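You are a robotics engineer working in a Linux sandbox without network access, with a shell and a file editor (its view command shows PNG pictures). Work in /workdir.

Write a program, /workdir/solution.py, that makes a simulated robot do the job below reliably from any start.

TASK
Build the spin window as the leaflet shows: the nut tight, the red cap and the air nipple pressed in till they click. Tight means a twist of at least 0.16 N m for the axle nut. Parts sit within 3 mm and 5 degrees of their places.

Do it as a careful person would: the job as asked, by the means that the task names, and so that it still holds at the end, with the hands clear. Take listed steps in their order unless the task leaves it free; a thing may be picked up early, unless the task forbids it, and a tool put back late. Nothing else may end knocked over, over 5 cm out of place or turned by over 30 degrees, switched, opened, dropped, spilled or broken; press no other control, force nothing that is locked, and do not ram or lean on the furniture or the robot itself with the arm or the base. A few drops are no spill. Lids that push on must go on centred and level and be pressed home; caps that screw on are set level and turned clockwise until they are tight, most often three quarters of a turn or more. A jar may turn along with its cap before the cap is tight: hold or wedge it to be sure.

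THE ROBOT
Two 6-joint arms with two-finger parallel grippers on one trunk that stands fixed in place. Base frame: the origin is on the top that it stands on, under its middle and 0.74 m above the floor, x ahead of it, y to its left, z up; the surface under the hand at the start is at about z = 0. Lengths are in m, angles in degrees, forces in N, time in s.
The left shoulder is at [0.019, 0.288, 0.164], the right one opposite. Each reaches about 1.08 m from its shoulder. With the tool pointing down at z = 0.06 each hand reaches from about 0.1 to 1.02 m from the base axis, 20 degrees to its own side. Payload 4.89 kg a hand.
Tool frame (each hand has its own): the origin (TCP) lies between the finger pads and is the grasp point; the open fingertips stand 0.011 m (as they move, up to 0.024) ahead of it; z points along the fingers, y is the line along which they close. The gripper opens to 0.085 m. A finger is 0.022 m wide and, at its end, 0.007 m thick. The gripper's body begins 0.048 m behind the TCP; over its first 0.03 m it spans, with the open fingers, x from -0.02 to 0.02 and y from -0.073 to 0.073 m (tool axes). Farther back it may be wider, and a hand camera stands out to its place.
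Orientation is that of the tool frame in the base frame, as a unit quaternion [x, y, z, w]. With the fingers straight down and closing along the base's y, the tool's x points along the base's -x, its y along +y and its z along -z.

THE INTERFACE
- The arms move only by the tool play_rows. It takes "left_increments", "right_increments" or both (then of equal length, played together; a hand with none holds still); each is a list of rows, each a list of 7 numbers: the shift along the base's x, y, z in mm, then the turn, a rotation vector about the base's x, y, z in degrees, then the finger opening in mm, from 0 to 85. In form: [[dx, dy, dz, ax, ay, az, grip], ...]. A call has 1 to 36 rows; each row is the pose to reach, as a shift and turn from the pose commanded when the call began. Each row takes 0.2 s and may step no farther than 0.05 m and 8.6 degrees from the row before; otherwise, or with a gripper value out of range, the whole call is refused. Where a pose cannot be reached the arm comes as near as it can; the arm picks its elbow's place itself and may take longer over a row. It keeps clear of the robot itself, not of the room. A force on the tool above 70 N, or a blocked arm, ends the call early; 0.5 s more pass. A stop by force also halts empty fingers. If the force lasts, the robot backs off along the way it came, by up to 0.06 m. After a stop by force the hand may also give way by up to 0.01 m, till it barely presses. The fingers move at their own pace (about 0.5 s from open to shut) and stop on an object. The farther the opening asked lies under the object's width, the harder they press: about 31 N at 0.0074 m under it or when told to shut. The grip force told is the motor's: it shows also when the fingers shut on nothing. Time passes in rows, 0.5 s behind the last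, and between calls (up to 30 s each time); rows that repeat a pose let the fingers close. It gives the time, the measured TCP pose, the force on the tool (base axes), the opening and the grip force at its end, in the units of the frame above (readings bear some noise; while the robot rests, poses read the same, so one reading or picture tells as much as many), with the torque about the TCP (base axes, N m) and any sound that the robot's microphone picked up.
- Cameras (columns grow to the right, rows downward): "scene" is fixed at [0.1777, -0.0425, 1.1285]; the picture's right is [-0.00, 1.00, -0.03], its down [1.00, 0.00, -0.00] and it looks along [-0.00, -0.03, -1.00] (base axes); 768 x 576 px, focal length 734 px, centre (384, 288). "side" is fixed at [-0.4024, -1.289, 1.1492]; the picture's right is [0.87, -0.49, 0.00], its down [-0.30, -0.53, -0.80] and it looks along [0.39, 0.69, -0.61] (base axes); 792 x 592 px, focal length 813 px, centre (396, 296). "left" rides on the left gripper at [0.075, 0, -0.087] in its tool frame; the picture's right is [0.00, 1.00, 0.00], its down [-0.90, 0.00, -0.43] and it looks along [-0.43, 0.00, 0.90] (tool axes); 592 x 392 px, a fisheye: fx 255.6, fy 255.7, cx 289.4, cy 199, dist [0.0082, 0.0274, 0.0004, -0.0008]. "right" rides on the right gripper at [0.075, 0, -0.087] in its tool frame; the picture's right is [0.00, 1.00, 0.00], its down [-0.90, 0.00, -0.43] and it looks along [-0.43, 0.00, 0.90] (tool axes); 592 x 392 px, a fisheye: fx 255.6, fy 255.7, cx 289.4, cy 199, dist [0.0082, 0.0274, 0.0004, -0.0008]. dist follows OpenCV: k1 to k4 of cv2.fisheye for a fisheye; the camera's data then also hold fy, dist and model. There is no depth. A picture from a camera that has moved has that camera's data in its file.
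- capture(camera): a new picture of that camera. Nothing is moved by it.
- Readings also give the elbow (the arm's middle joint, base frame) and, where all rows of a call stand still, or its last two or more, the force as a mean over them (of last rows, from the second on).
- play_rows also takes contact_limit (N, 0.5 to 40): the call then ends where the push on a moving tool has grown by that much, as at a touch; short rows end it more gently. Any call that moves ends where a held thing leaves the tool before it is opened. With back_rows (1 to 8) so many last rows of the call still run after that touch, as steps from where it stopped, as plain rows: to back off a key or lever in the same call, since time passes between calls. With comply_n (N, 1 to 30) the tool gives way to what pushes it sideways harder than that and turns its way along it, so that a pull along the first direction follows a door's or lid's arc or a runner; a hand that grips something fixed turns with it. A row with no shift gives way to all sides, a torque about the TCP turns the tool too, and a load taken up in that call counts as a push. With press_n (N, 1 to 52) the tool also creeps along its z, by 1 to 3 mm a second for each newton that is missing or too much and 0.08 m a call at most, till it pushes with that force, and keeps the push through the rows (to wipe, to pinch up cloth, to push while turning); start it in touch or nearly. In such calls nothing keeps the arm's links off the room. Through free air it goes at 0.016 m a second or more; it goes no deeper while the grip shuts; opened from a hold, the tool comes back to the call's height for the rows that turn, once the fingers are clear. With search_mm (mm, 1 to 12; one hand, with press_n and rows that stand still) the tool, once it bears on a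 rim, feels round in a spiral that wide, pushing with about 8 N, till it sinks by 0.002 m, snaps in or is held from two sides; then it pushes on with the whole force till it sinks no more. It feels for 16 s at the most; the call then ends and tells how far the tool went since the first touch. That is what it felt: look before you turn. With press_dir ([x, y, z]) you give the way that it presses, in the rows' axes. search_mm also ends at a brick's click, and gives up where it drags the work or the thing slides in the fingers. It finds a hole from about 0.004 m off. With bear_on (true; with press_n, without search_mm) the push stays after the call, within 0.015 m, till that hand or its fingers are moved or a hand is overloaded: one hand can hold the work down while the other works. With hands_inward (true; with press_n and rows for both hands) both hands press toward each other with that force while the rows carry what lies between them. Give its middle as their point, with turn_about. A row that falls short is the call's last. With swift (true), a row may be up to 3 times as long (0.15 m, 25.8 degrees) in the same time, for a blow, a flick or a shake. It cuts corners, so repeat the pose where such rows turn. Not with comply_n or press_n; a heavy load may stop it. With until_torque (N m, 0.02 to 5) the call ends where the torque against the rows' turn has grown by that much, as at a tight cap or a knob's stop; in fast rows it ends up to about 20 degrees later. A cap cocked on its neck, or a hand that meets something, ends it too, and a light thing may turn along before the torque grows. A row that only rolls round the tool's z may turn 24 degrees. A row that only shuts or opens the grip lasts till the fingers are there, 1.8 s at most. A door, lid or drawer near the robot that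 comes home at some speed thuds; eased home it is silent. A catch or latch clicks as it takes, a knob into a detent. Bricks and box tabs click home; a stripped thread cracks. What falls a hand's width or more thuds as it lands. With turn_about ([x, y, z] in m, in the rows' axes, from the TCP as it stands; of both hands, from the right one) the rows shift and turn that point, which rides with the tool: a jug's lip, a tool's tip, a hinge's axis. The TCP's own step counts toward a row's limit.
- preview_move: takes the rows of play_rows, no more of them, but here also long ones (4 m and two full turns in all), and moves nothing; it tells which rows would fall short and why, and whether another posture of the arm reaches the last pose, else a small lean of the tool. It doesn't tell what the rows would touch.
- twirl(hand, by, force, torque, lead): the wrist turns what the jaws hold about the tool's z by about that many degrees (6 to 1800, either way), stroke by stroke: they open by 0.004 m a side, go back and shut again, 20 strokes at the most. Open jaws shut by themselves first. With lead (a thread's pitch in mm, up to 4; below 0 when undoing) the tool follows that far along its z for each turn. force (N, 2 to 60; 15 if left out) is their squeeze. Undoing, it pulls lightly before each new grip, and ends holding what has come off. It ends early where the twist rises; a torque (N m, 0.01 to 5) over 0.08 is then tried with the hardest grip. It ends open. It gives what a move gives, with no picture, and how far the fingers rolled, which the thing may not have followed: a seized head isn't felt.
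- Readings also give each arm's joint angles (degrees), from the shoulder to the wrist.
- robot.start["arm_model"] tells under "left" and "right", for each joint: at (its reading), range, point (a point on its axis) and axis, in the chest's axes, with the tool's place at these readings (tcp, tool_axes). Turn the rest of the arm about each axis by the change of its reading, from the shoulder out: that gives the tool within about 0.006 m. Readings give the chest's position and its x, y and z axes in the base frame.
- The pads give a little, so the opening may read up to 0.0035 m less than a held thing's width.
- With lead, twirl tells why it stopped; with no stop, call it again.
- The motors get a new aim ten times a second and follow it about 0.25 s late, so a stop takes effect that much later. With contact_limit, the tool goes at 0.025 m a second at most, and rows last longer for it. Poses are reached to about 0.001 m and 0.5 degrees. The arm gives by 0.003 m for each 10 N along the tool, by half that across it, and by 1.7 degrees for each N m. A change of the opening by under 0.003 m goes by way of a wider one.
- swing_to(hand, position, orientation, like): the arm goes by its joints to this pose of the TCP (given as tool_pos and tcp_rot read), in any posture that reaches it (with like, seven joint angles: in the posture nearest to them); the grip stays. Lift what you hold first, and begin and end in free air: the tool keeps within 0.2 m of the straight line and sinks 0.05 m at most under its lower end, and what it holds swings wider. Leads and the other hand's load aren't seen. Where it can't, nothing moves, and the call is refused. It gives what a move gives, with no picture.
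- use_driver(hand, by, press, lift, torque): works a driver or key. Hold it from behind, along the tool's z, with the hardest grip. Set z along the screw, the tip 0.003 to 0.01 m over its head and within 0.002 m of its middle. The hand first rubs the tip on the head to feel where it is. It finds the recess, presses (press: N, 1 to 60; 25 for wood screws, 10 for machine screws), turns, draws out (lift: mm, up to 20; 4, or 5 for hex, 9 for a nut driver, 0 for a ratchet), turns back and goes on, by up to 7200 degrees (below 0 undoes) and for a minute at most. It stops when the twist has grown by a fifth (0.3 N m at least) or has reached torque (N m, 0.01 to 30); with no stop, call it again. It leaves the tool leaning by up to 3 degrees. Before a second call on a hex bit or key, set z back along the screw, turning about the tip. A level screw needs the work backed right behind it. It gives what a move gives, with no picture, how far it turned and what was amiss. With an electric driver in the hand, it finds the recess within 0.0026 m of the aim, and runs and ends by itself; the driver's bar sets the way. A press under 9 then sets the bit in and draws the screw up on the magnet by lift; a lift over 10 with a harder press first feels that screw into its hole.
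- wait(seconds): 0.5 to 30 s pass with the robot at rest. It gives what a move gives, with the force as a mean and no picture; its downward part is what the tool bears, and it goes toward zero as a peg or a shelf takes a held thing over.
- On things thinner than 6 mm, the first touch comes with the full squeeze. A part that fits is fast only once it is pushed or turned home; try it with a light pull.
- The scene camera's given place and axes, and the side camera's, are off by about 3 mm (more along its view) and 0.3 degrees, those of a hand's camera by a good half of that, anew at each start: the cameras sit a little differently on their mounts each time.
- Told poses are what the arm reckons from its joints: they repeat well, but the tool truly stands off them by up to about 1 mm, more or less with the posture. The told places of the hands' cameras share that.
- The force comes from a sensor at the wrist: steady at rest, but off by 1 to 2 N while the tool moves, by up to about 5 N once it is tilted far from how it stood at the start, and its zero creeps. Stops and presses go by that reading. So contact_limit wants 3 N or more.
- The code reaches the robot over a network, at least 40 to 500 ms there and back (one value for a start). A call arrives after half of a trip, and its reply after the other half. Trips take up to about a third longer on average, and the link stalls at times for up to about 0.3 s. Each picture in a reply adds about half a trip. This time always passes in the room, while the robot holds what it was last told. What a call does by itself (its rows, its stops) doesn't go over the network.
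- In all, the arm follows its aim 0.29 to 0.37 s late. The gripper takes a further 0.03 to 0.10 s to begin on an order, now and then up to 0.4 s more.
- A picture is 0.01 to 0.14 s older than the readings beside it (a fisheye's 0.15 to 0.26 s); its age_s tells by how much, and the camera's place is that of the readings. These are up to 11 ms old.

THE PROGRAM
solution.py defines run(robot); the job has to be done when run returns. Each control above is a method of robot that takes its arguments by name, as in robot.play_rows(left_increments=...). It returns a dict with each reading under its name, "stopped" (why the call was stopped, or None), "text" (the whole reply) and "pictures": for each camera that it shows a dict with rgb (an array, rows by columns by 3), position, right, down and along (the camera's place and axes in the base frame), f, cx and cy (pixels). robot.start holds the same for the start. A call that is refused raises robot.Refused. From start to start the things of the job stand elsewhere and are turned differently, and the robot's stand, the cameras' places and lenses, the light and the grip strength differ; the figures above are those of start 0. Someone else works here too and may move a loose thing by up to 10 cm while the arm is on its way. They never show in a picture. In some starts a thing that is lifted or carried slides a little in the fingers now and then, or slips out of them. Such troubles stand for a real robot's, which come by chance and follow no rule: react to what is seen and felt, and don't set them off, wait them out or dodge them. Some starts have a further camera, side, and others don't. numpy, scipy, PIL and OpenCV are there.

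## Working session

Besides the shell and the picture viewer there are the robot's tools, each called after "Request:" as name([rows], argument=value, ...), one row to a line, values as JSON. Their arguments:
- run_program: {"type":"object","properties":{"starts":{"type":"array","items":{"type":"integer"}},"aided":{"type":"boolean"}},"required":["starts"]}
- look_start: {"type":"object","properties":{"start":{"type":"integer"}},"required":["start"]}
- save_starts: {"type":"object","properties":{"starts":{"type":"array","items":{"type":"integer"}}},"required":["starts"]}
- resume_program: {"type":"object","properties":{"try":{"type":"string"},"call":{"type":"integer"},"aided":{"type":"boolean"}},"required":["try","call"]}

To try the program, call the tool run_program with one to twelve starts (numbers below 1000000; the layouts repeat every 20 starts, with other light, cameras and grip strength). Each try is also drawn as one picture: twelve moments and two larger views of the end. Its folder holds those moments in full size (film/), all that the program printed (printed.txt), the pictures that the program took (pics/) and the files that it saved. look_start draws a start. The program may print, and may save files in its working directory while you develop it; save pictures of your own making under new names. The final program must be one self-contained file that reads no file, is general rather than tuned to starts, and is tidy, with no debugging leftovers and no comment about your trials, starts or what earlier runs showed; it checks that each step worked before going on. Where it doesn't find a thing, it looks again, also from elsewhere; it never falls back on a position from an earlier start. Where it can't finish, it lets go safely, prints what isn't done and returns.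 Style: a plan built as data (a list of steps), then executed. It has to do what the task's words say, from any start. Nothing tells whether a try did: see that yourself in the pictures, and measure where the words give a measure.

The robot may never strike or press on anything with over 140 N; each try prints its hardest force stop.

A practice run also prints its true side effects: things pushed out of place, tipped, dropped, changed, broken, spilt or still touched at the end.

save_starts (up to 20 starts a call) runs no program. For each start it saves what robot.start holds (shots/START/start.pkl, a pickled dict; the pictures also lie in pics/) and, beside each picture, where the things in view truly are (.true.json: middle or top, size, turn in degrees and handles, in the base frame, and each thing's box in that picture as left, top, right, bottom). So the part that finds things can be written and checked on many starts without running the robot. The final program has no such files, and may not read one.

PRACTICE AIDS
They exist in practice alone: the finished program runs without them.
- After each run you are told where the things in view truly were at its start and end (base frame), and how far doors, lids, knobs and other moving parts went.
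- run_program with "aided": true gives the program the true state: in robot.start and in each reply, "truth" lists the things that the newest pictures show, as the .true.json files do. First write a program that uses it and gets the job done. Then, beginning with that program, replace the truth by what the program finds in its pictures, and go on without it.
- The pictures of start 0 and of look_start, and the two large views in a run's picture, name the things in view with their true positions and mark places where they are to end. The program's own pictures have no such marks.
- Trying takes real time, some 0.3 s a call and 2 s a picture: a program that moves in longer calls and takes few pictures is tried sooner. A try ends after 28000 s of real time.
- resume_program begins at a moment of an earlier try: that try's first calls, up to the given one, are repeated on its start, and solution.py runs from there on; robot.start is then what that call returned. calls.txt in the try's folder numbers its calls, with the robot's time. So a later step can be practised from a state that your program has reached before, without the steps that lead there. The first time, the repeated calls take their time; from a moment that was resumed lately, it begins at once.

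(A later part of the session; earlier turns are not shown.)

```bash
cd /workdir; cat my/build.sh; cat src/a_head.py src/b_shapes.py
```

```text
#!/bin/bash
# build.sh dev | final
cd /workdir
if [ "$1" = final ]; then cat src/[a-h]_*.py | grep -v '# dev$' > solution.py; else cat src/[a-h]_*.py src/dev_rec.py src/dev_run.py $2 > solution.py; fi
python -m pyflakes solution.py 2>/dev/null; python -c "import solution" && wc -l solution.py
"""Builds the spin window: finds each part with the hand cameras and fits it as the leaflet shows.

Lengths are in metres and angles in degrees, unless a name or a comment says millimetres.
"""
import re
from collections import namedtuple
from dataclasses import dataclass
from functools import cached_property, partial
from itertools import islice, product
from typing import Callable

import cv2
import numpy as np
from scipy import ndimage
from scipy.spatial.transform import Rotation

MM = 0.001
UP = np.array([0.0, 0.0, 1.0])


class Failure(Exception):
    """The job cannot be finished."""


class Setback(Failure):
    """An action did not have its effect; the step can be tried again."""


class Relapse(Failure):
    """A part that was fitted has come off again; the plan has to go back a step."""


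def persist(action, attempts, trouble=Setback):
    """Does the action, and begins it anew after this kind of trouble, so many times at the most."""
    for _ in range(attempts - 1):
        try:
            return action()
        except trouble as reason:
            print(f"Trying again, as {reason}.")
    return action()


# ---------------------------------------------------------------- geometry

def turn(vector):
    return Rotation.from_rotvec(vector, degrees=True).as_matrix()


def heading(angle):
    angle = np.radians(angle)
    return np.stack([np.cos(angle), np.sin(angle), np.zeros_like(angle)], -1)


def bearing(vector):
    return np.degrees(np.arctan2(vector[1], vector[0]))


def wrap(angle):
    return (angle + 180) % 360 - 180


def length(vector):
    return np.sqrt(np.einsum("...k,...k", vector, vector))


def unit(vector):
    return vector / (length(vector)[..., None] + 1e-12)


def swing(source, target):
    """The shortest rotation vector that takes one direction to another."""
    normal = np.cross(source, target)
    return unit(normal) * np.degrees(np.arctan2(length(normal), np.dot(source, target)))


def tilted(axis):
    """The base's axes, swung so that z runs along this axis."""
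    return turn(swing(UP, unit(axis + [1e-6, 0, 0])))


def at_height(point, z):
    return np.array([point[0], point[1], z])


def level_distance(points, other):
    return length((points - other)[..., :2])


def box_points(*ranges):
    """Three points along each range, in all their combinations."""
    return np.stack(np.meshgrid(*(np.unique(np.linspace(*ends, 3)) for ends in ranges)), -1).reshape(-1, 3)


# ---------------------------------------------------------------- the robot's build

HANDS = ("left", "right")
OTHER = {"left": "right", "right": "left"}
INWARD = {"left": -1, "right": 1}
DOWN = np.diag([-1.0, 1.0, -1.0])
CAMERA_PLACE = np.array([0.075, 0.0, -0.087])
CAMERA_AXES = unit(np.array([[0.0, 1.0, 0.0], [-0.903, 0.0, -0.43], [-0.43, 0.0, 0.903]])).T
WRIST_BEHIND_TOOL = 0.242
WRIST_BESIDE_ARM = 0.127
WRIST_LINK = 0.1
OPEN = 0.085


def fingertip(gap):
    """How far the fingertips stand ahead of the TCP at this opening."""
    return np.sqrt(0.05715 ** 2 - (gap / 2 - 0.00575) ** 2) - 0.0326


@dataclass
class Pose:
    """A place and three axes (the columns), of a tool or of a part."""
    place: np.ndarray
    axes: np.ndarray

    @staticmethod
    def down(place, yaw):
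        return Pose(np.array(place, float), turn(UP * yaw) @ DOWN)

    @staticmethod
    def of(numbers):
        """From place, lean (two numbers) and yaw."""
        return Pose(numbers[:3], turn([*numbers[3:5], 0]) @ turn(UP * numbers[5]) @ DOWN)

    @property
    def lean(self):
        return swing(-UP, self.axes[:, 2])

    @property
    def yaw(self):
        return bearing(-turn(-self.lean) @ self.axes[:, 0])

    def shifted(self, shift):
        return Pose(self.place + shift, self.axes)

    def raised(self, height):
        """Lifted to this height, unless it is higher."""
        return self.shifted(UP * max(0.0, height - self.place[2]))

    def backed(self, distance):
        return self.shifted(-distance * self.axes[:, 2])

    def to_base(self, points):
        return self.place + np.asarray(points) @ self.axes.T

    def to_own(self, points):
        return (np.asarray(points) - self.place) @ self.axes

    def carrying(self, other):
        """The pose in the base frame of something given in this frame."""
        return Pose(self.to_base(other.place), self.axes @ other.axes)

    def seeing(self, other):
        """The pose in this frame of something given in the base frame."""
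        return Pose(self.to_own(other.place), self.axes.T @ other.axes)


# ---------------------------------------------------------------- the shapes of the parts

def circle(radius, z, spacing, centre=(0.0, 0.0)):
    """Points on a level circle, with their tangents."""
    count = max(12, int(2 * np.pi * radius / spacing))
    angles = (np.arange(count) + 0.5) * 360 / count
    return radius * heading(angles) + [*centre, z], heading(angles + 90)


def line(start, end, spacing):
    """Points on a straight line, with their tangents."""
    count = int(length(end - start) / spacing)
    shares = (np.arange(count)[:, None] + 0.5) / max(count, 1)
    return start + shares * (end - start), np.tile(unit(end - start), (count, 1))


def joined(pieces):
    return tuple(np.concatenate(column) for column in zip(*pieces))


# A thing's colour, the least share of its picture that has it, and the least match of its outline.
Looks = namedtuple("Looks", "colour share match")


class Turned:
    """A round part. Its own z runs up its axis from the middle of its foot.

    tilts: how far its axis may be off the vertical where it is propped up or has fallen over.
    section: the corners (radius, height) of its cross-section in millimetres; a third entry
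    marks a corner that does not show as an edge.
    """
    CELL = 0.25 * MM

    def __init__(self, name, looks, tilts, section):
        self.name, self.looks, self.tilts = name, looks, tilts
        self.corners = np.array([corner[:2] for corner in section]) * MM
        self.edges = self.corners[[len(corner) == 2 for corner in section]]
        self.radius, self.height = self.corners.max(0)
        self.middle = UP * self.height / 2
        self.size = np.hypot(self.radius, self.height / 2)
        self.rims = np.concatenate([circle(radius, z, 0.01)[0] for radius, z in self.corners])
        cells = np.round(self.corners / self.CELL).astype(np.int32)
        solid = cv2.fillPoly(np.zeros(cells.max(0)[::-1] + [5, 3], np.uint8), [cells + [0, 2]], 1)
        self.solid = cv2.erode(solid, np.ones((3, 3))) > 0
        self.tops = (solid.T * (np.arange(len(solid)) - 2)).max(1) * self.CELL

    def hides(self, points, eye):
        """Which of the points this part hides from the eye (all in its own frame)."""
        ways = unit(eye - points)
        nearest = np.sum((self.middle - points) * ways, -1)
        steps = np.maximum(nearest[:, None] + np.arange(-self.size, self.size, 1.5 * MM), 0.7 * MM)
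        x, y, z = (points.T[..., None] + steps * ways.T[..., None]) / self.CELL
        cells = (z + 2.5).astype(int), (np.sqrt(x * x + y * y) + 0.5).astype(int)
        return self.solid.take(np.ravel_multi_index(cells, self.solid.shape, mode="clip")).any(1)

    def outline(self, eye, spacing):
        """Points and tangents of the edges that the eye can see."""
        pieces = [circle(radius, z, spacing) for radius, z in self.edges]
        for (r0, z0), (r1, z1) in zip(self.corners, self.corners[1:]):
            if z1 > z0:
                share = (r0 + (r1 - r0) * (eye[2] - z0) / (z1 - z0)) / (length(eye[:2]) + 1e-9)
                for side in (-1, 1) if abs(share) < 0.9 else ():
                    out = heading(bearing(eye) + side * np.degrees(np.arccos(share)))
                    slant = length(np.cross(unit(eye), UP))
                    pieces.append(line(r0 * out + z0 * UP, r1 * out + z1 * UP, spacing / slant))
        points, tangents = joined(pieces)
        seen = ~self.hides(points, eye)
        return points[seen], tangents[seen]

    def surface(self, eye):
        """Points spread evenly over the part's picture."""
        toward = unit(eye - self.middle)
        across = turn(swing(UP, toward))[:, :2]
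        steps = np.linspace(-self.size, self.size, 25)
        points = self.middle + np.stack(np.meshgrid(steps, steps), -1).reshape(-1, 2) @ across.T
        return points[self.hides(points + unit(points - eye) * self.size * 2, eye)]

    def lowest(self, axis):
        """The height of the part's lowest point over the middle of its foot."""
        return np.min(self.corners @ [-length(axis[:2]), axis[2]])

    def skyline(self, points, margin):
        cells = int(margin / self.CELL) + 1
        tops = ndimage.maximum_filter1d(np.pad(self.tops, (0, cells)), 2 * cells + 1)
        return tops.take(np.round(length(points[:, :2]) / self.CELL).astype(int), mode="clip")


FLOOR = 0.012
SOFT = "soft"
STATOR = Turned("motor stator", Looks("motor", 0.4, 0.36), (13, 35, 90, 160, 180), [
    (12.6, 0), (22.7, 0), (22.2, 12.4), (14.8, 12.4, SOFT), (14.8, 14), (12.8, 14)])
BEARING = Turned("ball bearing", Looks("seal", 0.18, 0.55), (20, 40, 90), [
    (6.4, 0.4), (8.5, 0), (11.5, 0), (13.8, 0.2), (13.8, 7.8), (11.5, 8), (8.5, 8), (6.4, 7.6)])
SPACER = Turned("bearing spacer", Looks("brass", 0.25, 0.48), (40, 90), [
    (6.4, 0.2), (8.7, 0), (8.8, 11.9), (6.4, 11.7)])
ROTOR = Turned("rotor", Looks("blue", 0.2, 0.48), (11, 30, 90, 102), [
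    (23.5, 0), (27.4, 0), (27.4, 17), (21, 20.3), (21, 45.9), (16, 45.9), (16, 52.5, SOFT), (14.6, 54.8),
    (10.7, 54.8), (10.7, 43, SOFT), (14.2, 43, SOFT), (14.2, 17), (23.5, 15, SOFT)])
DISC = Turned("glass disc", Looks("glass", 0.15, 0.52), (5, 15, 25, 180), [
    (16.7, 0), (22, 0), (22, 1.2, SOFT), (53, 1.2), (53.3, 5.8), (22, 5.3), (21.8, 14.8), (16.7, 13.8)])
NUT = Turned("axle nut", Looks("steel", 0.4, 0.47), (20, 75, 90, 180), [
    (4.2, 0), (8.7, 0), (8.7, 19.5), (14.2, 19.5), (14.2, 31.5), (4, 31.5)])
CAP = Turned("hub cap", Looks("red", 0.55, 0.55), (16, 90, 180), [
    (0, 11, SOFT), (15.5, 11, SOFT), (15.5, 0), (17.9, 0), (17.9, 13), (10, 16.8, SOFT), (0, 18, SOFT)])
RING = Turned("guard ring", Looks("black", 0.45, 0.58), (5, 15, 25, 180), [
    (62.5, 0, SOFT), (66.8, 0), (67, 22.2), (61, 24, SOFT), (55.7, 22.6), (55, 8.5), (62.5, 8.5, SOFT)])
NIPPLE = Turned("air nipple", Looks("brass", 0.3, 0.28), (20, 78, 90, 102), [
    (0, 0, SOFT), (3.9, 0), (3.9, 14, SOFT), (7.4, 14), (7.3, 25.5), (4.7, 25.6, SOFT), (4.7, 31.5, SOFT),
    (3.4, 32, SOFT), (3.4, 35, SOFT), (4.7, 35.5, SOFT), (4.7, 40.5, SOFT), (4.1, 41.8), (2.1, 41.8),
    (2.1, 37, SOFT), (0, 37, SOFT)])
REVERSIBLE = (BEARING, SPACER)
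CUP = Turned("cup", Looks("white", 0.4, 0.4), (), [(56, 12, SOFT), (61.9, 12, SOFT), (61.9, 48.9), (56, 48.9)])
AXLE = Turned("axle", None, (), [(0, 12), (12, 12), (12, 28), (6, 28), (6, 55), (4, 55), (4, 72), (0, 72)])
ARM_FOOT = Turned("arm's foot", None, (), [(0, 0), (90, 0), (90, 250), (0, 250)])


class Box:
    """A box on the bench, given by the middle of its top and half its length and width."""

    def __init__(self, middle, half):
        self.middle, self.half = np.array(middle), np.array([*half, 0.0])
        self.corners = self.middle + np.array([[1, 1, 0], [-1, 1, 0], [-1, -1, 0], [1, -1, 0]]) * self.half
        self.size = length(self.half)

    def skyline(self, points, margin):
        return self.middle[2] * (abs(points - self.middle) < self.half + margin)[:, :2].all(1)

    def hides(self, points, eye):
        rise = (self.middle[2] - points[:, 2]) / (eye[2] - points[:, 2])
        return (0.01 < rise) & (rise < 1) & (self.skyline(points + rise[:, None] * (eye - points), 0.6 * MM) > 0)


class Housing:
    """The housing. Its origin lies under the axle, and its x runs toward the air port."""
    name, looks = "window housing", Looks("white", 0.3, 0.6)
    plate = Box((0.020, 0.0, 0.0105), (0.0945, 0.0695))
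    port = Box((0.094, 0.0, 0.0336), (0.0159, 0.0158))
    holes = Box((0.020, 0.0, 0.0121), (0.084, 0.058)).corners
    middle, size, radius = plate.middle, plate.size, 0.07

    def hides(self, points, eye):
        return CUP.hides(points, eye) | AXLE.hides(points, eye) | self.port.hides(points, eye)

    def outline(self, eye, spacing):
        pieces = [circle(radius, z, 2 * spacing) for radius, z in CUP.edges]
        pieces.append(circle(0.004, self.port.middle[2], spacing / 2, self.port.middle[:2]))
        pieces += [circle(0.0035, hole[2], spacing / 2, hole[:2]) for hole in self.holes]
        for box in (self.plate, self.port):
            pieces += [line(*ends, 3 * spacing) for ends in zip(box.corners, np.roll(box.corners, -1, 0))]
        points, tangents = joined(pieces)
        seen = ~self.hides(points, eye)
        return points[seen], tangents[seen]

    def surface(self, eye):
        steps = np.linspace(-0.9, 0.9, 15)
        return self.middle + np.stack(np.meshgrid(steps, steps, 0), -1).reshape(-1, 3) * self.plate.half

    def skyline(self, points, margin):
        floor = FLOOR * (self.plate.skyline(points, margin) > 0)
        return np.max([floor, *(piece.skyline(points, margin) for piece in (self.port, CUP, AXLE))], 0)


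HOUSING = Housing()


@dataclass
class Thing:
    """A shape at a pose; match tells how well the pictures bore that out, and extent at how many points."""
    shape: object
    pose: Pose
    match: float = 0.0
    extent: int = 0

    @staticmethod
    def resting(shape, middle, axis, ground):
        """The part with its middle over this point and its lowest point on the ground."""
        foot = at_height(middle - axis * shape.height / 2, ground - shape.lowest(axis))
        return Thing(shape, Pose(foot, tilted(axis)))

    @property
    def foot(self):
        return self.pose.place

    @property
    def axis(self):
        return self.pose.axes[:, 2]

    @property
    def middle(self):
        return self.pose.to_base(self.shape.middle)

    @property
    def tilt(self):
        return np.degrees(np.arccos(np.clip(self.axis[2], -1, 1)))

    @property
    def bottom(self):
        return self.foot[2] + self.shape.lowest(self.axis)

    @property
    def top(self):
        return self.foot[2] - self.shape.lowest(-self.axis)

    def moved(self, shift, vector=(0, 0, 0)):
        """Shifted, and turned about its middle."""
        axes = turn(vector) @ self.pose.axes
        return Thing(self.shape, Pose(self.middle + shift - axes @ self.shape.middle, axes))

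    def hides(self, points, eye):
        return self.shape.hides(self.pose.to_own(points), self.pose.to_own(eye))

    def skyline(self, points, margin):
        """How high the thing stands at these points, or within the margin of them."""
        if self.tilt > 3:
            return self.top * (level_distance(points, self.middle) < self.shape.size + margin)
        tops = self.shape.skyline(self.pose.to_own(points), margin)
        return (tops + self.foot[2]) * (tops > 0)


ORIGIN = Pose(np.zeros(3), np.eye(3))
CAMERA_STAND = [Thing(Box((-0.01, 0.0, 0.103), (0.086, 0.028)), ORIGIN), Thing(Box(UP, (0.02, 0.02)), ORIGIN)]
```

```bash
cd /workdir; cat src/c_vision.py src/c_w_find.py
```

```text
# ---------------------------------------------------------------- pictures

def ramp(values, low, high):
    return np.clip((values - low) / (high - low), 0, 1)


Tones = namedtuple("Tones", "warm pink light shade bustle")
COLOURS = {
    "red": lambda t: ramp(t.pink + t.warm, 0.6, 0.9) * ramp(t.pink, 0.15, 0.3),
    "seal": lambda t: ramp(t.pink, 0.1, 0.22) * ramp(t.pink + t.warm, 1.2, 0.9) * ramp(t.warm - t.pink, 0.15, 0.05),
    "motor": lambda t: np.max([ramp(t.warm + t.pink, 0.33, 0.45) * ramp(t.warm - t.pink, 0.05, 0.15),
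                               ramp(t.shade, 0.8, 0.6) * ramp(t.warm, -0.15, -0.05),
                               ramp(-t.pink, 0.35, 0.5) * ramp(abs(t.warm), 0.2, 0.12)], 0),
    "brass": lambda t: ramp(-t.pink, 0.15, 0.3) * np.maximum(ramp(t.light, 254, 245), ramp(-t.pink, 0.36, 0.45)),
    "blue": lambda t: ramp(-t.warm, 0.27, 0.38),
    "glass": lambda t: ramp(-t.pink, 0.02, 0.08) * ramp(abs(t.warm), 0.2, 0.14),
    "steel": lambda t: np.maximum(ramp(abs(t.warm - 0.03), 0.16, 0.1) * ramp(t.bustle, 0.25, 0.45),
                                  0.6 * ramp(t.shade, 0.7, 0.5)),
    "black": lambda t: ramp(t.light, 160, 110) * ramp(abs(t.warm), 0.2, 0.12),
    "white": lambda t: ramp(t.light, 100, 140) * ramp(abs(t.warm - 0.03), 0.16, 0.1),
    "wood": lambda t: ramp(t.warm, 0.12, 0.17) * ramp(t.warm + t.pink, 0.45, 0.35) * ramp(t.shade, 0.6, 0.8),
    "board": lambda t: ramp(abs(t.warm + 0.2), 0.14, 0.1) * ramp(t.pink, 0.12, 0.08) * ramp(t.shade, 0.75, 0.9),
}


def gripper_boxes(gap, thickness=0.011):
    """Points on the fingers, on their links and on the gripper's body, box by box, in tool axes."""
    tip, pad = fingertip(gap), gap / 2
    halves = [(0.011, pad, pad + 0.0075, tip - 0.038, tip),
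              (0.011, pad, pad + thickness, tip - 0.038, tip - 0.006),
              (0.014, pad, pad + 0.030, tip - 0.058, tip - 0.036),
              (0.019, pad / 2, pad / 2 + 0.052, -0.078, tip - 0.052),
              (0.020, 0.0, 0.073, -0.078, -0.048)]
    return [box_points((-x, x), (side * y0, side * y1), (z0, z1)) for x, y0, y1, z0, z1 in halves for side in (-1, 1)]


def hand_points(gap):
    camera = box_points((0.02, 0.1), (-0.025, 0.025), (-0.125, -0.072))
    wrist = [circle(0.04, z, 0.02)[0] for z in (-0.08, -0.16, -0.24)]
    return np.concatenate([*gripper_boxes(gap), camera, *wrist])


class View:
    """A picture of a hand camera, with the tool's pose. The mount is the camera's in the tool."""

    def __init__(self, picture, tool_place, gap, mount):
        told = np.array([picture["right"], picture["down"], picture["along"]]).T
        self.tool = Pose(np.array(tool_place), Rotation.from_matrix(told @ CAMERA_AXES.T).as_matrix())
        self.picture, self.gap, self.mount = picture, gap, mount
        self.rgb = cv2.GaussianBlur(picture["rgb"].astype(np.float32), (0, 0), 0.7)

    @property
    def eye(self):
        return self.tool.to_base(self.mount.place)

    def pixels(self, points):
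        lens = self.picture
        own = self.tool.carrying(self.mount).to_own(points)
        aside = length(own[..., :2]) + 1e-12
        angle = np.minimum(np.arctan2(aside, own[..., 2]), 1.7)
        bent = angle * np.polyval([*lens["dist"][::-1], 1.0], angle ** 2)
        return own[..., :2] * (bent / aside)[..., None] * [lens["f"], lens["fy"]] + [lens["cx"], lens["cy"]]

    def pixel_size(self, point):
        return length(point - self.eye) / self.picture["f"]

    @cached_property
    def clear(self):
        """Where the picture shows the room: inside the lens's circle and beside the gripper."""
        lens = self.picture
        clear = np.zeros(self.rgb.shape[:2], np.uint8)
        cv2.circle(clear, (int(lens["cx"]), int(lens["cy"])), int(1.16 * lens["f"]), 1, -1)
        for box in gripper_boxes(self.gap, thickness=0.015):
            pixels = self.pixels(self.tool.to_base(box))
            cv2.fillConvexPoly(clear, cv2.convexHull(np.round(pixels).astype(np.int32)), 0)
        return cv2.erode(clear, np.ones((7, 7)), borderValue=0).astype(np.float32)

    @staticmethod
    def sample(image, pixels):
        """The image at these pixels (rows of them, or one row); zero outside."""
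        if pixels.size == 0:
            return np.zeros(pixels.shape[:-1] + image.shape[2:])
        grid = pixels.reshape(-1, *pixels.shape[-2:]).astype(np.float32)
        return cv2.remap(image, grid, None, cv2.INTER_LINEAR).reshape(pixels.shape[:-1] + image.shape[2:])

    def shows(self, points):
        """Which points lie in the clear part of the picture, or between the fingertips."""
        points = np.atleast_2d(points)
        between = (abs(self.tool.to_own(points) - [0, 0, 0.02]) < [0.03, self.gap / 2 + 0.5 * MM, 0.04]).all(-1)
        return between | (self.sample(self.clear, self.pixels(points)) > 0.99)

    def sees(self, points, screens):
        """Which points the picture shows with none of the screens in the way."""
        seen = self.shows(points)
        for screen in screens:
            seen[seen] = ~screen.hides(points[seen], self.eye)
        return seen

    @cached_property
    def grain(self):
        """The direction of the edge at each pixel, as cosine and sine of twice its angle."""
        across, down = (cv2.Sobel(self.rgb, cv2.CV_32F, *order, scale=1 / 8) for order in ((1, 0), (0, 1)))
        xx, yy, xy = (across * across).sum(2), (down * down).sum(2), (across * down).sum(2)
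        faint = (3 + 0.03 * self.rgb.max(2)) ** 2
        return np.stack([xx - yy, 2 * xy], -1) / (xx + yy + faint)[..., None]

    @cached_property
    def bustle(self):
        return cv2.GaussianBlur(length(self.grain), (0, 0), 3)

    def calm(self, points):
        """How free of edges (0 to 1) the picture is at these points."""
        return ramp(self.sample(self.bustle, self.pixels(points)), 0.3, 0.12)

    @cached_property
    def tones(self):
        """For each pixel: blue to orange, green to pink, brightness, that against its surroundings, and bustle."""
        red, green, blue = np.moveaxis(np.log(self.rgb + 6), -1, 0)
        light = self.rgb.max(2)
        around = cv2.morphologyEx(light, cv2.MORPH_CLOSE, np.ones((19, 19)))
        return np.dstack([(red - blue) / 2, red + blue - 2 * green, light, light / (around + 1), self.bustle])

    def paint(self, colour, points):
        """How much of the colour (0 to 1) the picture shows at these points."""
        return COLOURS[colour](Tones(*np.moveaxis(self.sample(self.tones, self.pixels(points)), -1, 0)))

    def outline(self, thing, screens=()):
        """The visible edge points of a thing: places, pixels, normals and pixels per metre."""
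        spacing = max(2 * self.pixel_size(thing.middle), min(thing.shape.radius, 0.04) / 15)
        points, tangents = thing.shape.outline(thing.pose.to_own(self.eye), spacing)
        points, tangents = thing.pose.to_base(points), tangents @ thing.pose.axes.T
        seen = self.sees(points, screens)
        points, tangents = points[seen], tangents[seen]
        pixels = self.pixels(points)
        slopes = (self.pixels(points[:, None] + 1e-4 * np.eye(3)) - pixels[:, None]) / 1e-4
        normals = unit(np.einsum("nk,nkp->np", tangents, slopes))[:, ::-1] * [1, -1]
        return Outline(points, pixels, normals, slopes)

    def agreement(self, outline, shifts=np.zeros((1, 3))):
        """For each shift of the thing: how well the picture's edges run along its outline."""
        x, y = outline.normals.T
        grain = self.sample(self.grain, outline.pixels + np.tensordot(shifts, outline.slopes, (1, 1)))
        return grain[..., 0] * (x * x - y * y) + grain[..., 1] * 2 * x * y

    def edge_offsets(self, outline, reach):
        """How many pixels off each outline point the picture's edge lies, and how sure that is."""
        offsets = np.arange(-reach - 1, reach + 1.1, 0.5)
        pixels = outline.pixels[:, None] + offsets[:, None] * outline.normals[:, None]
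        colours = self.sample(self.rgb, pixels)
        steepness = length(colours[:, 2:] - colours[:, :-2])
        before, here, after = steepness[:, :-2], steepness[:, 1:-1], steepness[:, 2:]
        x, y = outline.normals.T[..., None]
        grain = self.sample(self.grain, pixels[:, 2:-2])
        sure = ramp(grain[..., 0] * (x * x - y * y) + grain[..., 1] * 2 * x * y, 0.15, 0.8)
        sure = sure * (here >= before) * (here > after)
        offsets = offsets[2:-2] + 0.25 * np.clip((after - before) / (abs(2 * here - before - after) + 1e-6), -1, 1)
        best = np.argmax(sure * here ** 0.5 * np.exp(-(offsets / reach) ** 2), 1)
        return offsets[np.arange(len(best)), best], sure[np.arange(len(best)), best]


@dataclass
class Outline:
    points: np.ndarray
    pixels: np.ndarray
    normals: np.ndarray
    slopes: np.ndarray

    def levers(self, centre, axes):
        """How far each edge moves (pixels) for a millimetre along and a degree about each axis."""
        pushes = np.einsum("nkp,np->nk", self.slopes, self.normals)
        return np.c_[pushes @ axes * MM, np.radians(np.cross(self.points - centre, pushes) @ axes)]


# ---------------------------------------------------------------- fitting shapes to pictures

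def robust_step(levers, offsets, sure, play, gone):
    """The move that best explains the offsets, given its expected play and the way gone so far."""
    stiffness = 1 / np.square(play)
    step = np.zeros(len(play))
    for width in (3.0, 1.5, 1.0, 0.7):
        weights = sure / (1 + ((offsets - levers @ step) / width) ** 2) ** 2
        weighted = levers.T * weights
        step = np.linalg.solve(weighted @ levers + np.diag(stiffness), weighted @ offsets - stiffness * gone)
    return step


def fitted(thing, views, play, screens=(), axes=np.eye(3)):
    """The thing moved onto the edges in the views. play: in mm along and degrees about the axes."""
    gone = np.zeros(6)
    for reach in (3, 3, 2, 1.5, 1.5):
        outlines = [(view, view.outline(thing, screens)) for view in views]
        found = [(outline.levers(thing.middle, axes), *view.edge_offsets(outline, reach))
                 for view, outline in outlines]
        step = robust_step(*joined(found), play, gone)
        gone += step
        thing = thing.moved(axes @ step[:3] * MM, axes @ step[3:])
    agreements = np.hstack([view.agreement(view.outline(thing, screens)) for view in views])
    thing.match, thing.extent = agreements.sum() / (agreements.size + 5), agreements.size
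    return thing


def slid(thing, views, reach, screens=(), ways=np.eye(3)[:2]):
    """The thing slid along these ways to where the views agree with it best; in doubt, the least far."""
    step = 1.6 * min(view.pixel_size(thing.middle) for view in views)
    steps = np.arange(-round(reach / step), round(reach / step) + 1) * step
    shifts = np.stack(np.meshgrid(*[steps] * len(ways)), -1).reshape(-1, len(ways)) @ ways
    agreements = np.hstack([view.agreement(view.outline(thing, screens), shifts) for view in views])
    matches = agreements.sum(1) / (agreements.shape[1] + 5) - 0.5 * length(shifts)
    thing = thing.moved(shifts[matches.argmax()])
    thing.match = matches.max()
    return thing


ON_BENCH = (20, 20, 0.01, 0.01, 0.01, 20)


def calibrated(housing, views):
    """Corrects the camera's mount till its views from several sides agree; gives the housing if they do."""
    mount = views[0].mount
    mount.place, mount.axes = CAMERA_PLACE, CAMERA_AXES
    singles = [fitted(slid(housing, [view], 0.012), [view], (20, 20, 5, 0.01, 0.01, 20)) for view in views]
    equations = np.vstack([np.c_[np.eye(3)[:, :2], -view.tool.axes] for view in views])
    rough = np.linalg.lstsq(equations, np.concatenate([single.foot for single in singles]), rcond=None)[0]
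    housing = Thing(HOUSING, Pose(at_height(rough, 0), singles[0].pose.axes))
    mount.place, gone = mount.place + rough[2:], np.zeros(12)
    for reach in (3, 2, 1.5, 1.5):
        outlines = [(view, view.outline(housing)) for view in views]
        found = [(np.c_[outline.levers(housing.middle, np.eye(3)), -outline.levers(view.eye, view.tool.axes)],
                  *view.edge_offsets(outline, reach)) for view, outline in outlines]
        step = robust_step(*joined(found), (*ON_BENCH, 2, 2, 2, 0.3, 0.3, 0.3), gone)
        gone += step
        housing = housing.moved(step[:3] * MM, step[3:6])
        mount.place, mount.axes = mount.place + step[6:9] * MM, turn(step[9:]) @ mount.axes
    singles = [fitted(housing, [view], ON_BENCH) for view in views]
    agreed = all(single.match > HOUSING.looks.match and length(single.foot - housing.foot) < 0.6 * MM for single in singles)
    return housing if agreed else None


# ---------------------------------------------------------------- finding things

CELL = 0.004
BENCH = np.stack(np.meshgrid(np.arange(-0.12, 0.66, CELL), np.arange(-0.76, 0.76, CELL), 0.0), -1)[:, :, 0]
BOARD = 0.008
PEDESTAL = 0.014


class Relief:
    """What else covers the bench: the boards, and at the back the leaflet and other big things, which rise steeply."""

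    def __init__(self, views):
        wood, board = (np.max([view.shows(BENCH) * view.paint(colour, BENCH) for view in views], 0) > 0.5
                       for colour in ("wood", "board"))
        covered = ndimage.grey_opening(~ndimage.grey_opening(wood, 4), 13)
        back = ndimage.binary_propagation(covered & (BENCH[..., 0] > 0.6), mask=covered & (BENCH[..., 0] > 0.43))
        self.heights = np.minimum(1.5 * CELL * back.cumsum(1), 0.27)
        self.heights = np.maximum(self.heights, BOARD * ndimage.grey_opening(covered & board, 3))

    def skyline(self, points, margin):
        near = points[:, None] + box_points((-margin, margin), (-margin, margin), (0, 0))
        columns, rows, _ = np.round((near - BENCH[0, 0]) / CELL).astype(int).T
        return self.heights.take(np.ravel_multi_index((rows, columns), self.heights.shape, mode="clip")).max(0)


def hints(shape, colour, views, ground):
    """Places where the views show a patch of the colour and of the shape's size, the plainest first."""
    cells = BENCH + UP * (shape.middle[2] + ground)
    steps = np.arange(-int(1.8 * shape.size / CELL), int(1.8 * shape.size / CELL) + 1) * CELL
    radii = np.hypot(*np.meshgrid(steps, steps))
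    inside = (radii < shape.radius + CELL / 2) & (radii > 0.8 * shape.radius if shape is RING else True)
    around = ~inside & (radii < steps[-1])
    total, weight = np.zeros(cells.shape[:2]), np.full(cells.shape[:2], 0.3)
    for view in views:
        seen = view.shows(cells).astype(np.float32)
        layers = np.dstack([seen * view.paint(colour, cells), seen])
        (patch, shown), (margin, margin_shown) = (np.moveaxis(cv2.filter2D(layers, -1, kernel / kernel.sum()), -1, 0)
                                                  for kernel in (inside, around))
        trust = shown ** 2 * (0.3 / length(cells - view.eye)) ** 3
        total += trust * (patch / (shown + 1e-3) - margin / (margin_shown + 1e-3))
        weight += trust
    contrast = total / weight
    peaks = (contrast == ndimage.maximum_filter(contrast, max(7, int(shape.radius / CELL)))) & (contrast > 0.04)
    return cells[peaks][np.argsort(-contrast[peaks])]


def nearest_views(views, place, count=3):
    showing = [view for view in views if view.shows(place)[0]]
    return sorted(showing, key=lambda view: view.pixel_size(place))[:count]


def colour_share(thing, views, screens=()):
    """How much of the thing's picture has its colour."""
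    shares = [np.zeros(5)]
    for view in views:
        points = thing.pose.to_base(thing.shape.surface(thing.pose.to_own(view.eye)))
        shares.append(view.paint(thing.shape.looks.colour, points[view.sees(points, screens)]))
    return np.concatenate(shares).mean()


def postures(shape, place, tilt, grounds):
    """The part at a place, tilted by the angle to all sides, on each of the grounds."""
    count = 1 + round(29 * np.sin(np.radians(tilt)))
    axes = [turn(tilt * way) @ UP for way in heading(np.arange(count) * 360 / count)]
    return [Thing.resting(shape, place, axis, ground) for axis in axes for ground in grounds]


def best(things):
    return max(things, key=lambda thing: thing.match)


def leading(things, count):
    return sorted(things, key=lambda thing: -thing.match)[:count]


def level_fit(guesses, views, screens):
    guesses = leading([slid(guess, views, 0.012, screens) for guess in guesses], 3)
    return best([fitted(guess, views, (3, 3, 0.1, 0.01, 0.01, 0.01), screens) for guess in guesses])


def free_fit(guesses, views, screens):
    """Sifts the guesses by single views, slides them along the line of sight till all views agree, and fits them."""
    reach = np.clip(0.6 * guesses[0].shape.size, 0.012, 0.024)
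    guesses = [slid(guess, views, 0.03, screens, [unit(view.eye - guess.middle)]) for view in views[:2]
               for guess in leading([slid(guess, [view], reach) for guess in guesses], 4)]
    for count in (3, 1):
        guesses = [fitted(guess, views, (3, 3, 3, 5, 5, 5), screens) for guess in leading(guesses, count)]
    return guesses[0]


def least_match(thing):
    """The match from which a thing counts as seen; lying on its side, it shows fainter edges."""
    return thing.shape.looks.match * (0.8 + 0.2 * thing.axis[2] ** 2)


def is_shown(thing, views, screens=(), leniency=1.0):
    """Whether the views bear the thing out, by its edges and by its colour."""
    return (thing.match > leniency * least_match(thing)
            and colour_share(thing, views, screens) > leniency * thing.shape.looks.share)


def readings(shape, place, views, tilts, grounds, screens, leniency):
    """The ways in which the views could show the part near the place, the likeliest first; level is favoured."""
    level = level_fit(postures(shape, place, 0, grounds), views, screens)
    askew = [free_fit(postures(shape, place, tilt, grounds[:1]), views, screens) for tilt in tilts]
    dev_seen(level, best(askew or [level]), views, screens)  # dev
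    shown = [part for part in (level, free_fit([level], views, screens), *askew)
             if is_shown(part, views, screens, leniency)
             and part.extent > sum(len(view.outline(part).points) for view in views) / 2]
    return sorted(shown, key=lambda part: (least_match(part) - part.match - 0.05 * (part is level)) * part.extent)


def riding(housing, fixtures):
    """The things that are fixed to the housing, in the base frame."""
    return [Thing(thing.shape, housing.pose.carrying(thing.pose)) for thing in fixtures]


def find_housing(views, fixtures):
    """Finds the widest circle round the axle first, and then how the plate is turned about it."""
    covers = [thing for thing in fixtures if thing.shape in (DISC, RING)]
    widest = covers[-1] if covers else Thing(CUP, ORIGIN)
    for place in hints(widest.shape, widest.shape.looks.colour, views, widest.foot[2])[:4]:
        near = nearest_views(views, place) or views
        starts = at_height(place, 0) + box_points((-0.035, 0.035), (-0.035, 0.035), (0, 0))
        axle = at_height(best([slid(widest.moved(start), near, 0.018) for start in starts]).foot, 0)
        housing = best([slid(Thing(HOUSING, Pose(axle, turn(UP * yaw))), near[:2], 0.002) for yaw in range(0, 360, 3)])
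        housing = fitted(housing, near, ON_BENCH, riding(housing, fixtures))
        if is_shown(housing, near, riding(housing, fixtures)):
            return housing
    return None
```

```bash
cd /workdir; cat src/d_motion.py src/e_bench.py
```

```text
# ---------------------------------------------------------------- moving the arms

class Arms:
    """Moves the two arms. Keeps their newest readings, the sounds heard and the poses that they failed to reach."""

    def __init__(self, robot):
        self.robot = robot
        self.reading = robot.wait(seconds=0.5)
        self.sounds = []
        self.dead_ends = []
        chest = np.array(self.reading["chest position"])
        model = robot.start["arm_model"]
        self.base = {hand: at_height(chest + model[hand]["point"][0], 0) for hand in HANDS}
        self.opening = {hand: min(self.gap(hand), OPEN) for hand in HANDS}

    def pose(self, hand):
        axes = Rotation.from_quat(self.reading[f"{hand}_tcp_rot"]).as_matrix()
        return Pose(np.array(self.reading[f"{hand}_tool_pos"]), axes)

    def gap(self, hand):
        return self.reading[f"{hand}_finger_gap"]

    def twist(self, hand):
        return self.reading[f"{hand}_wrist_torque"][2]

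    def wrist_offset(self, hand, pose):
        return at_height(pose.backed(WRIST_BEHIND_TOOL).place, 0) - self.base[hand]

    def pan(self, hand, pose):
        """The direction in which the arm points when the tool has this pose."""
        offset = self.wrist_offset(hand, pose)
        aside = np.degrees(np.arcsin(min(1.0, WRIST_BESIDE_ARM / length(offset))))
        return wrap(bearing(offset) - INWARD[hand] * aside)

    def roll(self, hand, pose):
        """How far the last joint is turned from its middle at this pose."""
        return wrap(pose.yaw - self.pan(hand, pose))

    def numbers(self, hand, pose):
        """Place, lean and a yaw that follows the joints, so that poses can be blended."""
        return np.r_[pose.place, pose.lean[:2], self.pan(hand, pose) + self.roll(hand, pose)]

    def within_reach(self, hand, pose):
        """The pose moved, if need be, to where it is neither too near the arm's foot nor too far off."""
        offset = self.wrist_offset(hand, pose)
        height = pose.backed(WRIST_BEHIND_TOOL).place[2] - WRIST_BEHIND_TOOL
        nearest = np.interp(height, [-0.05, 0.02, 0.06], [0.32, 0.26, 0.225])
        farthest = np.interp(height, [0.03, 0.15, 0.3], [0.905, 0.88, 0.81])
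        return pose.shifted(unit(offset) * np.clip(length(offset), nearest, farthest) - offset)

    def wrist_joints(self, hand, pose):
        """The places of the three joints between the forearm and the hand."""
        across = heading(self.pan(hand, pose) + 90)
        last = pose.backed(WRIST_BEHIND_TOOL).place
        middle = last + WRIST_LINK * unit(np.cross(across, pose.axes[:, 2]))
        return np.array([last, middle, middle - WRIST_BESIDE_ARM * INWARD[hand] * across])

    def in_range(self, hand, pose):
        """A quick test of reach; the robot's own preview has the last word."""
        behind_pole = pose.place[0] < 0.11 and pose.place[1] * INWARD[hand] > 0
        failed = any(length(pose.place - end.place) < 0.02 and abs(pose.axes - end.axes).max() < 0.3
                     for end in self.dead_ends)
        return (not behind_pole and not failed and length(self.within_reach(hand, pose).place - pose.place) < MM
                and abs(self.roll(hand, pose)) < 160 and self.wrist_joints(hand, pose)[:, 2].min() > 0.11)

    def in_free_air(self, hand, pose):
        """The pose moved, if need be, so that the hand can turn clear of the pole and the feet of the arms."""
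        pose = pose.shifted([max(0.0, min(0.14, 0.3 - abs(pose.place[1])) - pose.place[0]), 0, 0])
        for arm, room in ((OTHER[hand], 0.23), (hand, 0.26)):
            offset = self.wrist_offset(arm, pose)
            pose = pose.shifted(unit(offset) * max(0.0, room - length(offset)))
        return self.within_reach(hand, pose)

    def rows(self, hand, poses, step):
        """Rows that lead through the poses, easing in and out."""
        start = self.pose(hand)
        keys = np.array([self.numbers(hand, pose) for pose in [start, *poses]])
        legs = np.diff(keys, axis=0)
        effort = np.maximum(length(legs[:, :3]) / step, (length(legs[:, 3:5]) + abs(legs[:, 5])) / 8)
        effort = np.r_[0, np.cumsum(effort + 1e-9)]
        paces = np.ones(int(np.ceil(effort[-1])))
        if len(paces) > 1:
            paces = np.r_[0.5, paces[1:], 0.5]
        rows, before = [], np.zeros(3)
        for share in np.cumsum(paces) / paces.sum():
            pose = Pose.of(np.array([np.interp(share * effort[-1], effort, key) for key in keys.T]))
            vector = Rotation.from_matrix(pose.axes @ start.axes.T).as_rotvec(degrees=True)
            before = min(vector, vector - 360 * unit(vector), key=lambda way: length(way - before))
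            rows.append(self.row(hand, pose.place - start.place, before))
        return rows

    def row(self, hand, shift=(0, 0, 0), vector=(0, 0, 0)):
        return [float(value) for value in (*np.divide(shift, MM), *vector, self.opening[hand] / MM)]

    def note(self, reply):
        self.reading = reply
        self.sounds += [line for line in reply["text"].splitlines() if line.startswith("heard")]
        return reply

    def heard_snap(self):
        """Whether a catch was heard to take, and not to let go again."""
        catches = re.findall("snap|click|pop", " ".join(self.sounds))
        return bool(catches) and catches[-1] != "pop"

    def play(self, hand, rows, **options):
        """Plays rows; gives the reason if the call was stopped."""
        return self.note(self.robot.play_rows(**{f"{hand}_increments": rows}, **options))["stopped"]

    def rest(self, seconds=0.5):
        self.note(self.robot.wait(seconds=seconds))

    def grip(self, hand, opening):
        opening = float(np.clip(opening, 0, OPEN))
        if opening != self.opening[hand]:
            self.opening[hand] = opening
            self.play(hand, [self.row(hand)] * 2)

    def follow(self, hand, poses, step=0.045, **options):
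        """Moves through the poses, in as many calls as it takes; gives the reason of a stop."""
        rows = np.array(self.rows(hand, poses, step))
        while len(rows):
            now, rows = rows[:36], rows[36:]
            stopped = self.play(hand, now.tolist(), **options)
            if stopped:
                return stopped
            for row in rows:
                row[:3] -= now[-1, :3]
                row[3:6] = Rotation.from_matrix(turn(row[3:6]) @ turn(-now[-1, 3:6])).as_rotvec(degrees=True)
        return None

    def move(self, hand, *poses, step=0.045):
        """Moves through free air, and checks that the tool got there."""
        stopped = self.follow(hand, poses, step)
        if not stopped and 0.004 < length(self.pose(hand).place - poses[-1].place) < 0.03:
            stopped = self.follow(hand, poses[-1:], step)
        if stopped and "left the tool" in stopped:
            raise Setback("the part slipped out of the fingers")
        if stopped or length(self.pose(hand).place - poses[-1].place) > 0.004:
            self.dead_ends.append(poses[-1])
            raise Setback(f"the {hand} arm did not arrive ({stopped or 'it fell short'})")

    def feel(self, hand, pose, force=4.0, step=0.004):
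        """Moves slowly to the pose; tells whether something was touched on the way."""
        return bool(self.follow(hand, [pose], step, contact_limit=force))

    def press(self, hand, force, **options):
        """Pushes straight down with the force for a moment."""
        self.play(hand, [self.row(hand)] * 8, press_n=force, press_dir=[0, 0, -1], **options)

    def wind(self, hand, pose):
        """Rolls an upright tool quickly to the pose's yaw, and then goes the rest of the way."""
        angle = self.roll(hand, pose) - self.roll(hand, self.pose(hand))
        axis = -self.pose(hand).axes[:, 2]
        shares = np.linspace(0, 1, int(abs(angle) / 22) + 2)[1:]
        self.play(hand, [self.row(hand, vector=share * angle * axis) for share in shares], swift=True)
        self.move(hand, pose)

    def screw(self, hand, angle, torque):
        """Turns clockwise with a light push; tells whether the torque was reached on the way."""
        rows = [self.row(hand, vector=-turned * UP) for turned in range(20, angle + 1, 20)]
        return bool(self.play(hand, rows, press_n=3, until_torque=torque))

    def route(self, hand, start, goal, height):
        """Up to the height, across through free air, and down."""
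        ends = [self.within_reach(hand, pose.raised(height)) for pose in (start, goal)]
        across = np.linspace(*(self.numbers(hand, pose) for pose in ends), 9)[1:-1]
        return [ends[0], *(self.in_free_air(hand, Pose.of(numbers)) for numbers in across), ends[1], goal]

    def can_follow(self, hand, poses):
        """Asks the robot whether the arm gets through these poses without meeting itself."""
        rows = self.rows(hand, poses, 0.03)
        picks = np.unique(np.linspace(0, len(rows) - 1, 36).round().astype(int))
        try:
            reply = self.robot.preview_move(**{f"{hand}_increments": [rows[k] for k in picks]})
        except self.robot.Refused:
            return False
        return "fall short" not in reply["text"]

    def circling(self, hand, angle, radius=0.36):
        """A pose on the circle round the arm's foot; the angle counts away from the other arm."""
        place = self.base[hand] + radius * heading(-INWARD[hand] * angle) + 0.27 * UP
        return Pose.down(place, INWARD[hand] * (20 - angle))

    def is_parked(self, hand):
        return abs(self.pan(hand, self.pose(hand))) > 100

    def park(self, hand):
        """Swings the arm round to the back, which leaves the whole bench to the other one."""
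        if not self.is_parked(hand):
            arc = [self.circling(hand, angle) for angle in range(0, 121, 20)]
            way = self.route(hand, self.pose(hand), arc[0], 0.16)
            self.move(hand, *way, *arc[1:], self.circling(hand, 148, 0.52))

    def unpark(self, hand):
        if self.is_parked(hand):
            self.move(hand, *(self.circling(hand, angle) for angle in range(120, -1, -20)))

    def take_turn(self, hand):
        self.park(OTHER[hand])
        self.unpark(hand)

    def stand_back(self):
        """Draws both hands up and back from where they start, over the leaflet's top."""
        for hand in HANDS:
            self.move(hand, self.pose(hand).raised(0.3), self.circling(hand, 0))


# ---------------------------------------------------------------- knowing the bench

SWEEPS = {"right": [(0.35, -0.60), (0.35, -0.46), (0.30, -0.32), (0.38, -0.12), (0.28, 0.05), (0.18, -0.16)],
          "left": [(0.33, 0.54), (0.33, 0.40), (0.36, 0.26), (0.38, 0.08), (0.18, 0.0), (0.18, 0.18)]}
SWEEP_HEIGHT = 0.21
TRAVEL_HEIGHT = 0.14
MIDDLE = np.array([0.28, 0.0, 0.0])
FALLEN = 45
PLAINEST_FIRST = (RING, DISC, ROTOR, CAP, BEARING, SPACER, STATOR, NUT, NIPPLE)


def skyline(things, points, margin):
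    return np.max([thing.skyline(points, margin) for thing in things], 0)


class Bench:
    """Works with one hand at a time, and keeps track of where the things are.

    fixtures: the parts fitted so far, and seat: where the next one goes, both in the housing's frame;
    loose: the parts that wait; mirages: where the next part seemed to be, but the fingers found nothing.
    """

    def __init__(self, robot):
        self.robot, self.arms = robot, Arms(robot)
        self.hand = "right"
        self.mounts = {hand: Pose(CAMERA_PLACE, CAMERA_AXES) for hand in HANDS}
        self.overview = []
        self.furniture = CAMERA_STAND + [Thing(ARM_FOOT, ORIGIN.shifted(base)) for base in self.arms.base.values()]
        self.relief = None
        self.housing = None
        self.fixtures = []
        self.loose = []
        self.seat = (0, 0, FLOOR)
        self.mirages = []

    @property
    def tool(self):
        return self.arms.pose(self.hand)

    @property
    def built(self):
        return riding(self.housing, self.fixtures)

    @property
    def work(self):
        return [self.housing, *self.built]

    @property
    def things(self):
        return [*self.furniture, *self.work, *self.loose]

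    @property
    def obstacles(self):
        return [self.relief, *self.things]

    def use(self, hand):
        self.arms.take_turn(hand)
        self.hand = hand

    def is_clear(self, pose):
        """Whether the hand keeps off the big things at the back."""
        points = pose.to_base(hand_points(OPEN / 2))
        return self.relief is None or np.all(points[:, 2] > self.relief.skyline(points, 0.01) - 0.02)

    def way_to(self, poses, height):
        """The way to the first of the poses, if the arm can also go on through the others."""
        way = self.arms.route(self.hand, self.tool, poses[0], height)
        whole = [*way, *poses[1:]]
        in_range = all(self.arms.in_range(self.hand, pose) for pose in poses)
        return way if in_range and all(map(self.is_clear, whole[1:])) and self.arms.can_follow(self.hand, whole) else None

    def go(self, pose, height=TRAVEL_HEIGHT):
        """Goes to the pose if there is a way; tells whether there was."""
        way = self.way_to([pose], height)
        if way:
            self.arms.move(self.hand, *way)
        return bool(way)

    def look(self):
        self.arms.rest()
        picture = self.robot.capture(camera=self.hand)["pictures"][self.hand]
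        return View(picture, self.tool.place, self.arms.gap(self.hand), self.mounts[self.hand])

    def look_round(self, place, height=TRAVEL_HEIGHT):
        """Views of a place from three sides; where the hand cannot get over it, from nearer the middle."""
        views = []
        for yaw in INWARD[self.hand] * np.array([100.0, 10.0, -70.0]):
            over = Pose.down(at_height(place + 0.02 * heading(yaw), height), yaw)
            inward = unit(at_height(MIDDLE - place, 0))
            if any(self.go(self.arms.in_free_air(self.hand, over.shifted(inward * shift))) for shift in (0, 0.05)):
                views.append(self.look())
        return views

    def sweep(self, hand, yaw=90):
        """Views of the hand's half of the bench."""
        self.use(hand)
        self.arms.grip(hand, OPEN)
        poses = [Pose.down((*place, SWEEP_HEIGHT), yaw * INWARD[hand]) for place in SWEEPS[hand]]
        return [self.look() for pose in poses if self.go(pose, SWEEP_HEIGHT)]

    def calibrate(self, views):
        """Finds the housing, and from it how the camera sits on this hand."""
        for yaw in (30, 90, 60):
            housing = find_housing(views, [])
            if housing:
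                views = self.look_round(housing.foot)
                self.housing = calibrated(housing, views) if len(views) > 1 else None
                if self.housing:
                    return
            views = self.sweep(self.hand, yaw)
        raise Setback("the housing was not found")

    def survey(self, shapes):
        """Looks the whole bench over, and notes where the parts of these shapes stand."""
        self.arms.stand_back()
        for hand in ("right", "left"):
            views = self.sweep(hand)
            self.calibrate(views)
            self.overview += views
        self.relief = Relief(self.overview)
        for shape in sorted(shapes, key=PLAINEST_FIRST.index):
            self.loose += islice(self.sightings(shape, self.overview, steepest=20), 1)

    def measure_housing(self, view, screens=()):
        """Notes where the housing stands now; gives how far that is from where it was thought."""
        before, screens = self.housing, [*self.built, *screens]
        housing = fitted(slid(before, [view], 0.003, screens), [view], ON_BENCH, screens)
        if not is_shown(housing, [view], screens):
            housing = (find_housing([view], self.fixtures)
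                       or find_housing(self.look_round(before.foot, SWEEP_HEIGHT), self.fixtures))
        if housing is None:
            raise Setback("the housing was not found")
        self.housing = housing
        return length(housing.pose.to_base(HOUSING.holes) - before.pose.to_base(HOUSING.holes)).max()

    def grounds(self, place):
        """The heights on which a part could rest at about this place, the likeliest first."""
        points = np.r_[[place], place + box_points((-0.012, 0.012), (-0.012, 0.012), (0, 0))]
        heights = skyline(self.work, points, 0)
        on_bench = [BOARD, PEDESTAL] if heights.min() == 0 else []
        over_seat = level_distance(self.housing.pose.to_base(self.seat), place) < 0.02
        on_its_way = self.seat[2] + np.arange(0, 0.05, 0.004) if over_seat else []
        return list(dict.fromkeys(np.round([*heights, *on_bench, *on_its_way], 3)))

    def is_taken(self, place):
        """Whether something else is known to stand there."""
        return (self.relief.skyline(place[None], 0)[0] > 0.02
                or any(level_distance(place, part.middle) < min(part.shape.radius + 0.004, 0.03) for part in self.loose))

    def could_be(self, part):
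        """Whether a part could rest so: neither in the air, nor inside the work, nor where another one is."""
        points = part.pose.to_base(part.shape.rims)
        floats = np.all(points[:, 2] > np.maximum(skyline(self.things, points, 0.004), PEDESTAL) + 0.005)
        off_seat = part.foot - self.housing.pose.to_base(self.seat)
        goes_in = length(off_seat[:2]) < 0.003 and off_seat[2] > -0.003 and part.tilt < 20
        buried = not goes_in and np.mean(points[:, 2] < skyline(self.work, points, 0) - 0.004) > 0.12
        fitted_one = any(thing.shape is part.shape and length(part.middle - thing.middle) < 0.006 for thing in self.built)
        mirage = sum(length(part.middle - thing.middle) < 0.006 for thing in self.mirages) > 1
        return not (floats or buried or fitted_one or mirage or self.is_taken(part.middle))

    def recognise(self, shape, place, views, steepest=180, leniency=1.0):
        """The part as the views show it near the place, or None."""
        views = nearest_views(views, place, 4)
        near = [thing for thing in self.things if level_distance(thing.middle, place) < thing.shape.size + 0.05]
        tilts = [tilt for tilt in shape.tilts if tilt <= steepest]
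        parts = readings(shape, place, views, tilts, self.grounds(place), near, leniency) if views else []
        return next(filter(self.could_be, parts), None)

    def sightings(self, shape, views, steepest=180, leniency=1.0):
        """The parts of this shape that the views seem to show, the surest first: on the bench, then on the work."""
        deck = skyline(self.work, self.housing.pose.to_base([(0.04, 0, 0)]), 0)[0]
        for ground in (BOARD, max(deck, 0.04)):
            places = [place for place in hints(shape, shape.looks.colour, views, ground) if not self.is_taken(place)
                      and (ground == BOARD or self.housing.skyline(place[None], 0.01)[0])]
            parts = [self.recognise(shape, place, views, steepest, leniency) for place in places[:6]]
            yield from leading(filter(None, parts), 2)

    def search(self, shape, views=()):
        """Looks for a part: in these views, then round the work, and then all over the bench."""
        tours = [lambda: views, lambda: self.look_round(self.housing.middle, SWEEP_HEIGHT)]
        tours += [partial(self.sweep, hand, yaw) for yaw in (90, 20) for hand in (self.hand, OTHER[self.hand])]
        for tour in tours:
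            for sighting in self.sightings(shape, tour(), leniency=0.8):
                part = self.recognise(shape, sighting.middle, self.look_round(sighting.middle))
                if part:
                    return part
        raise Failure(f"the {shape.name} was not found")
```

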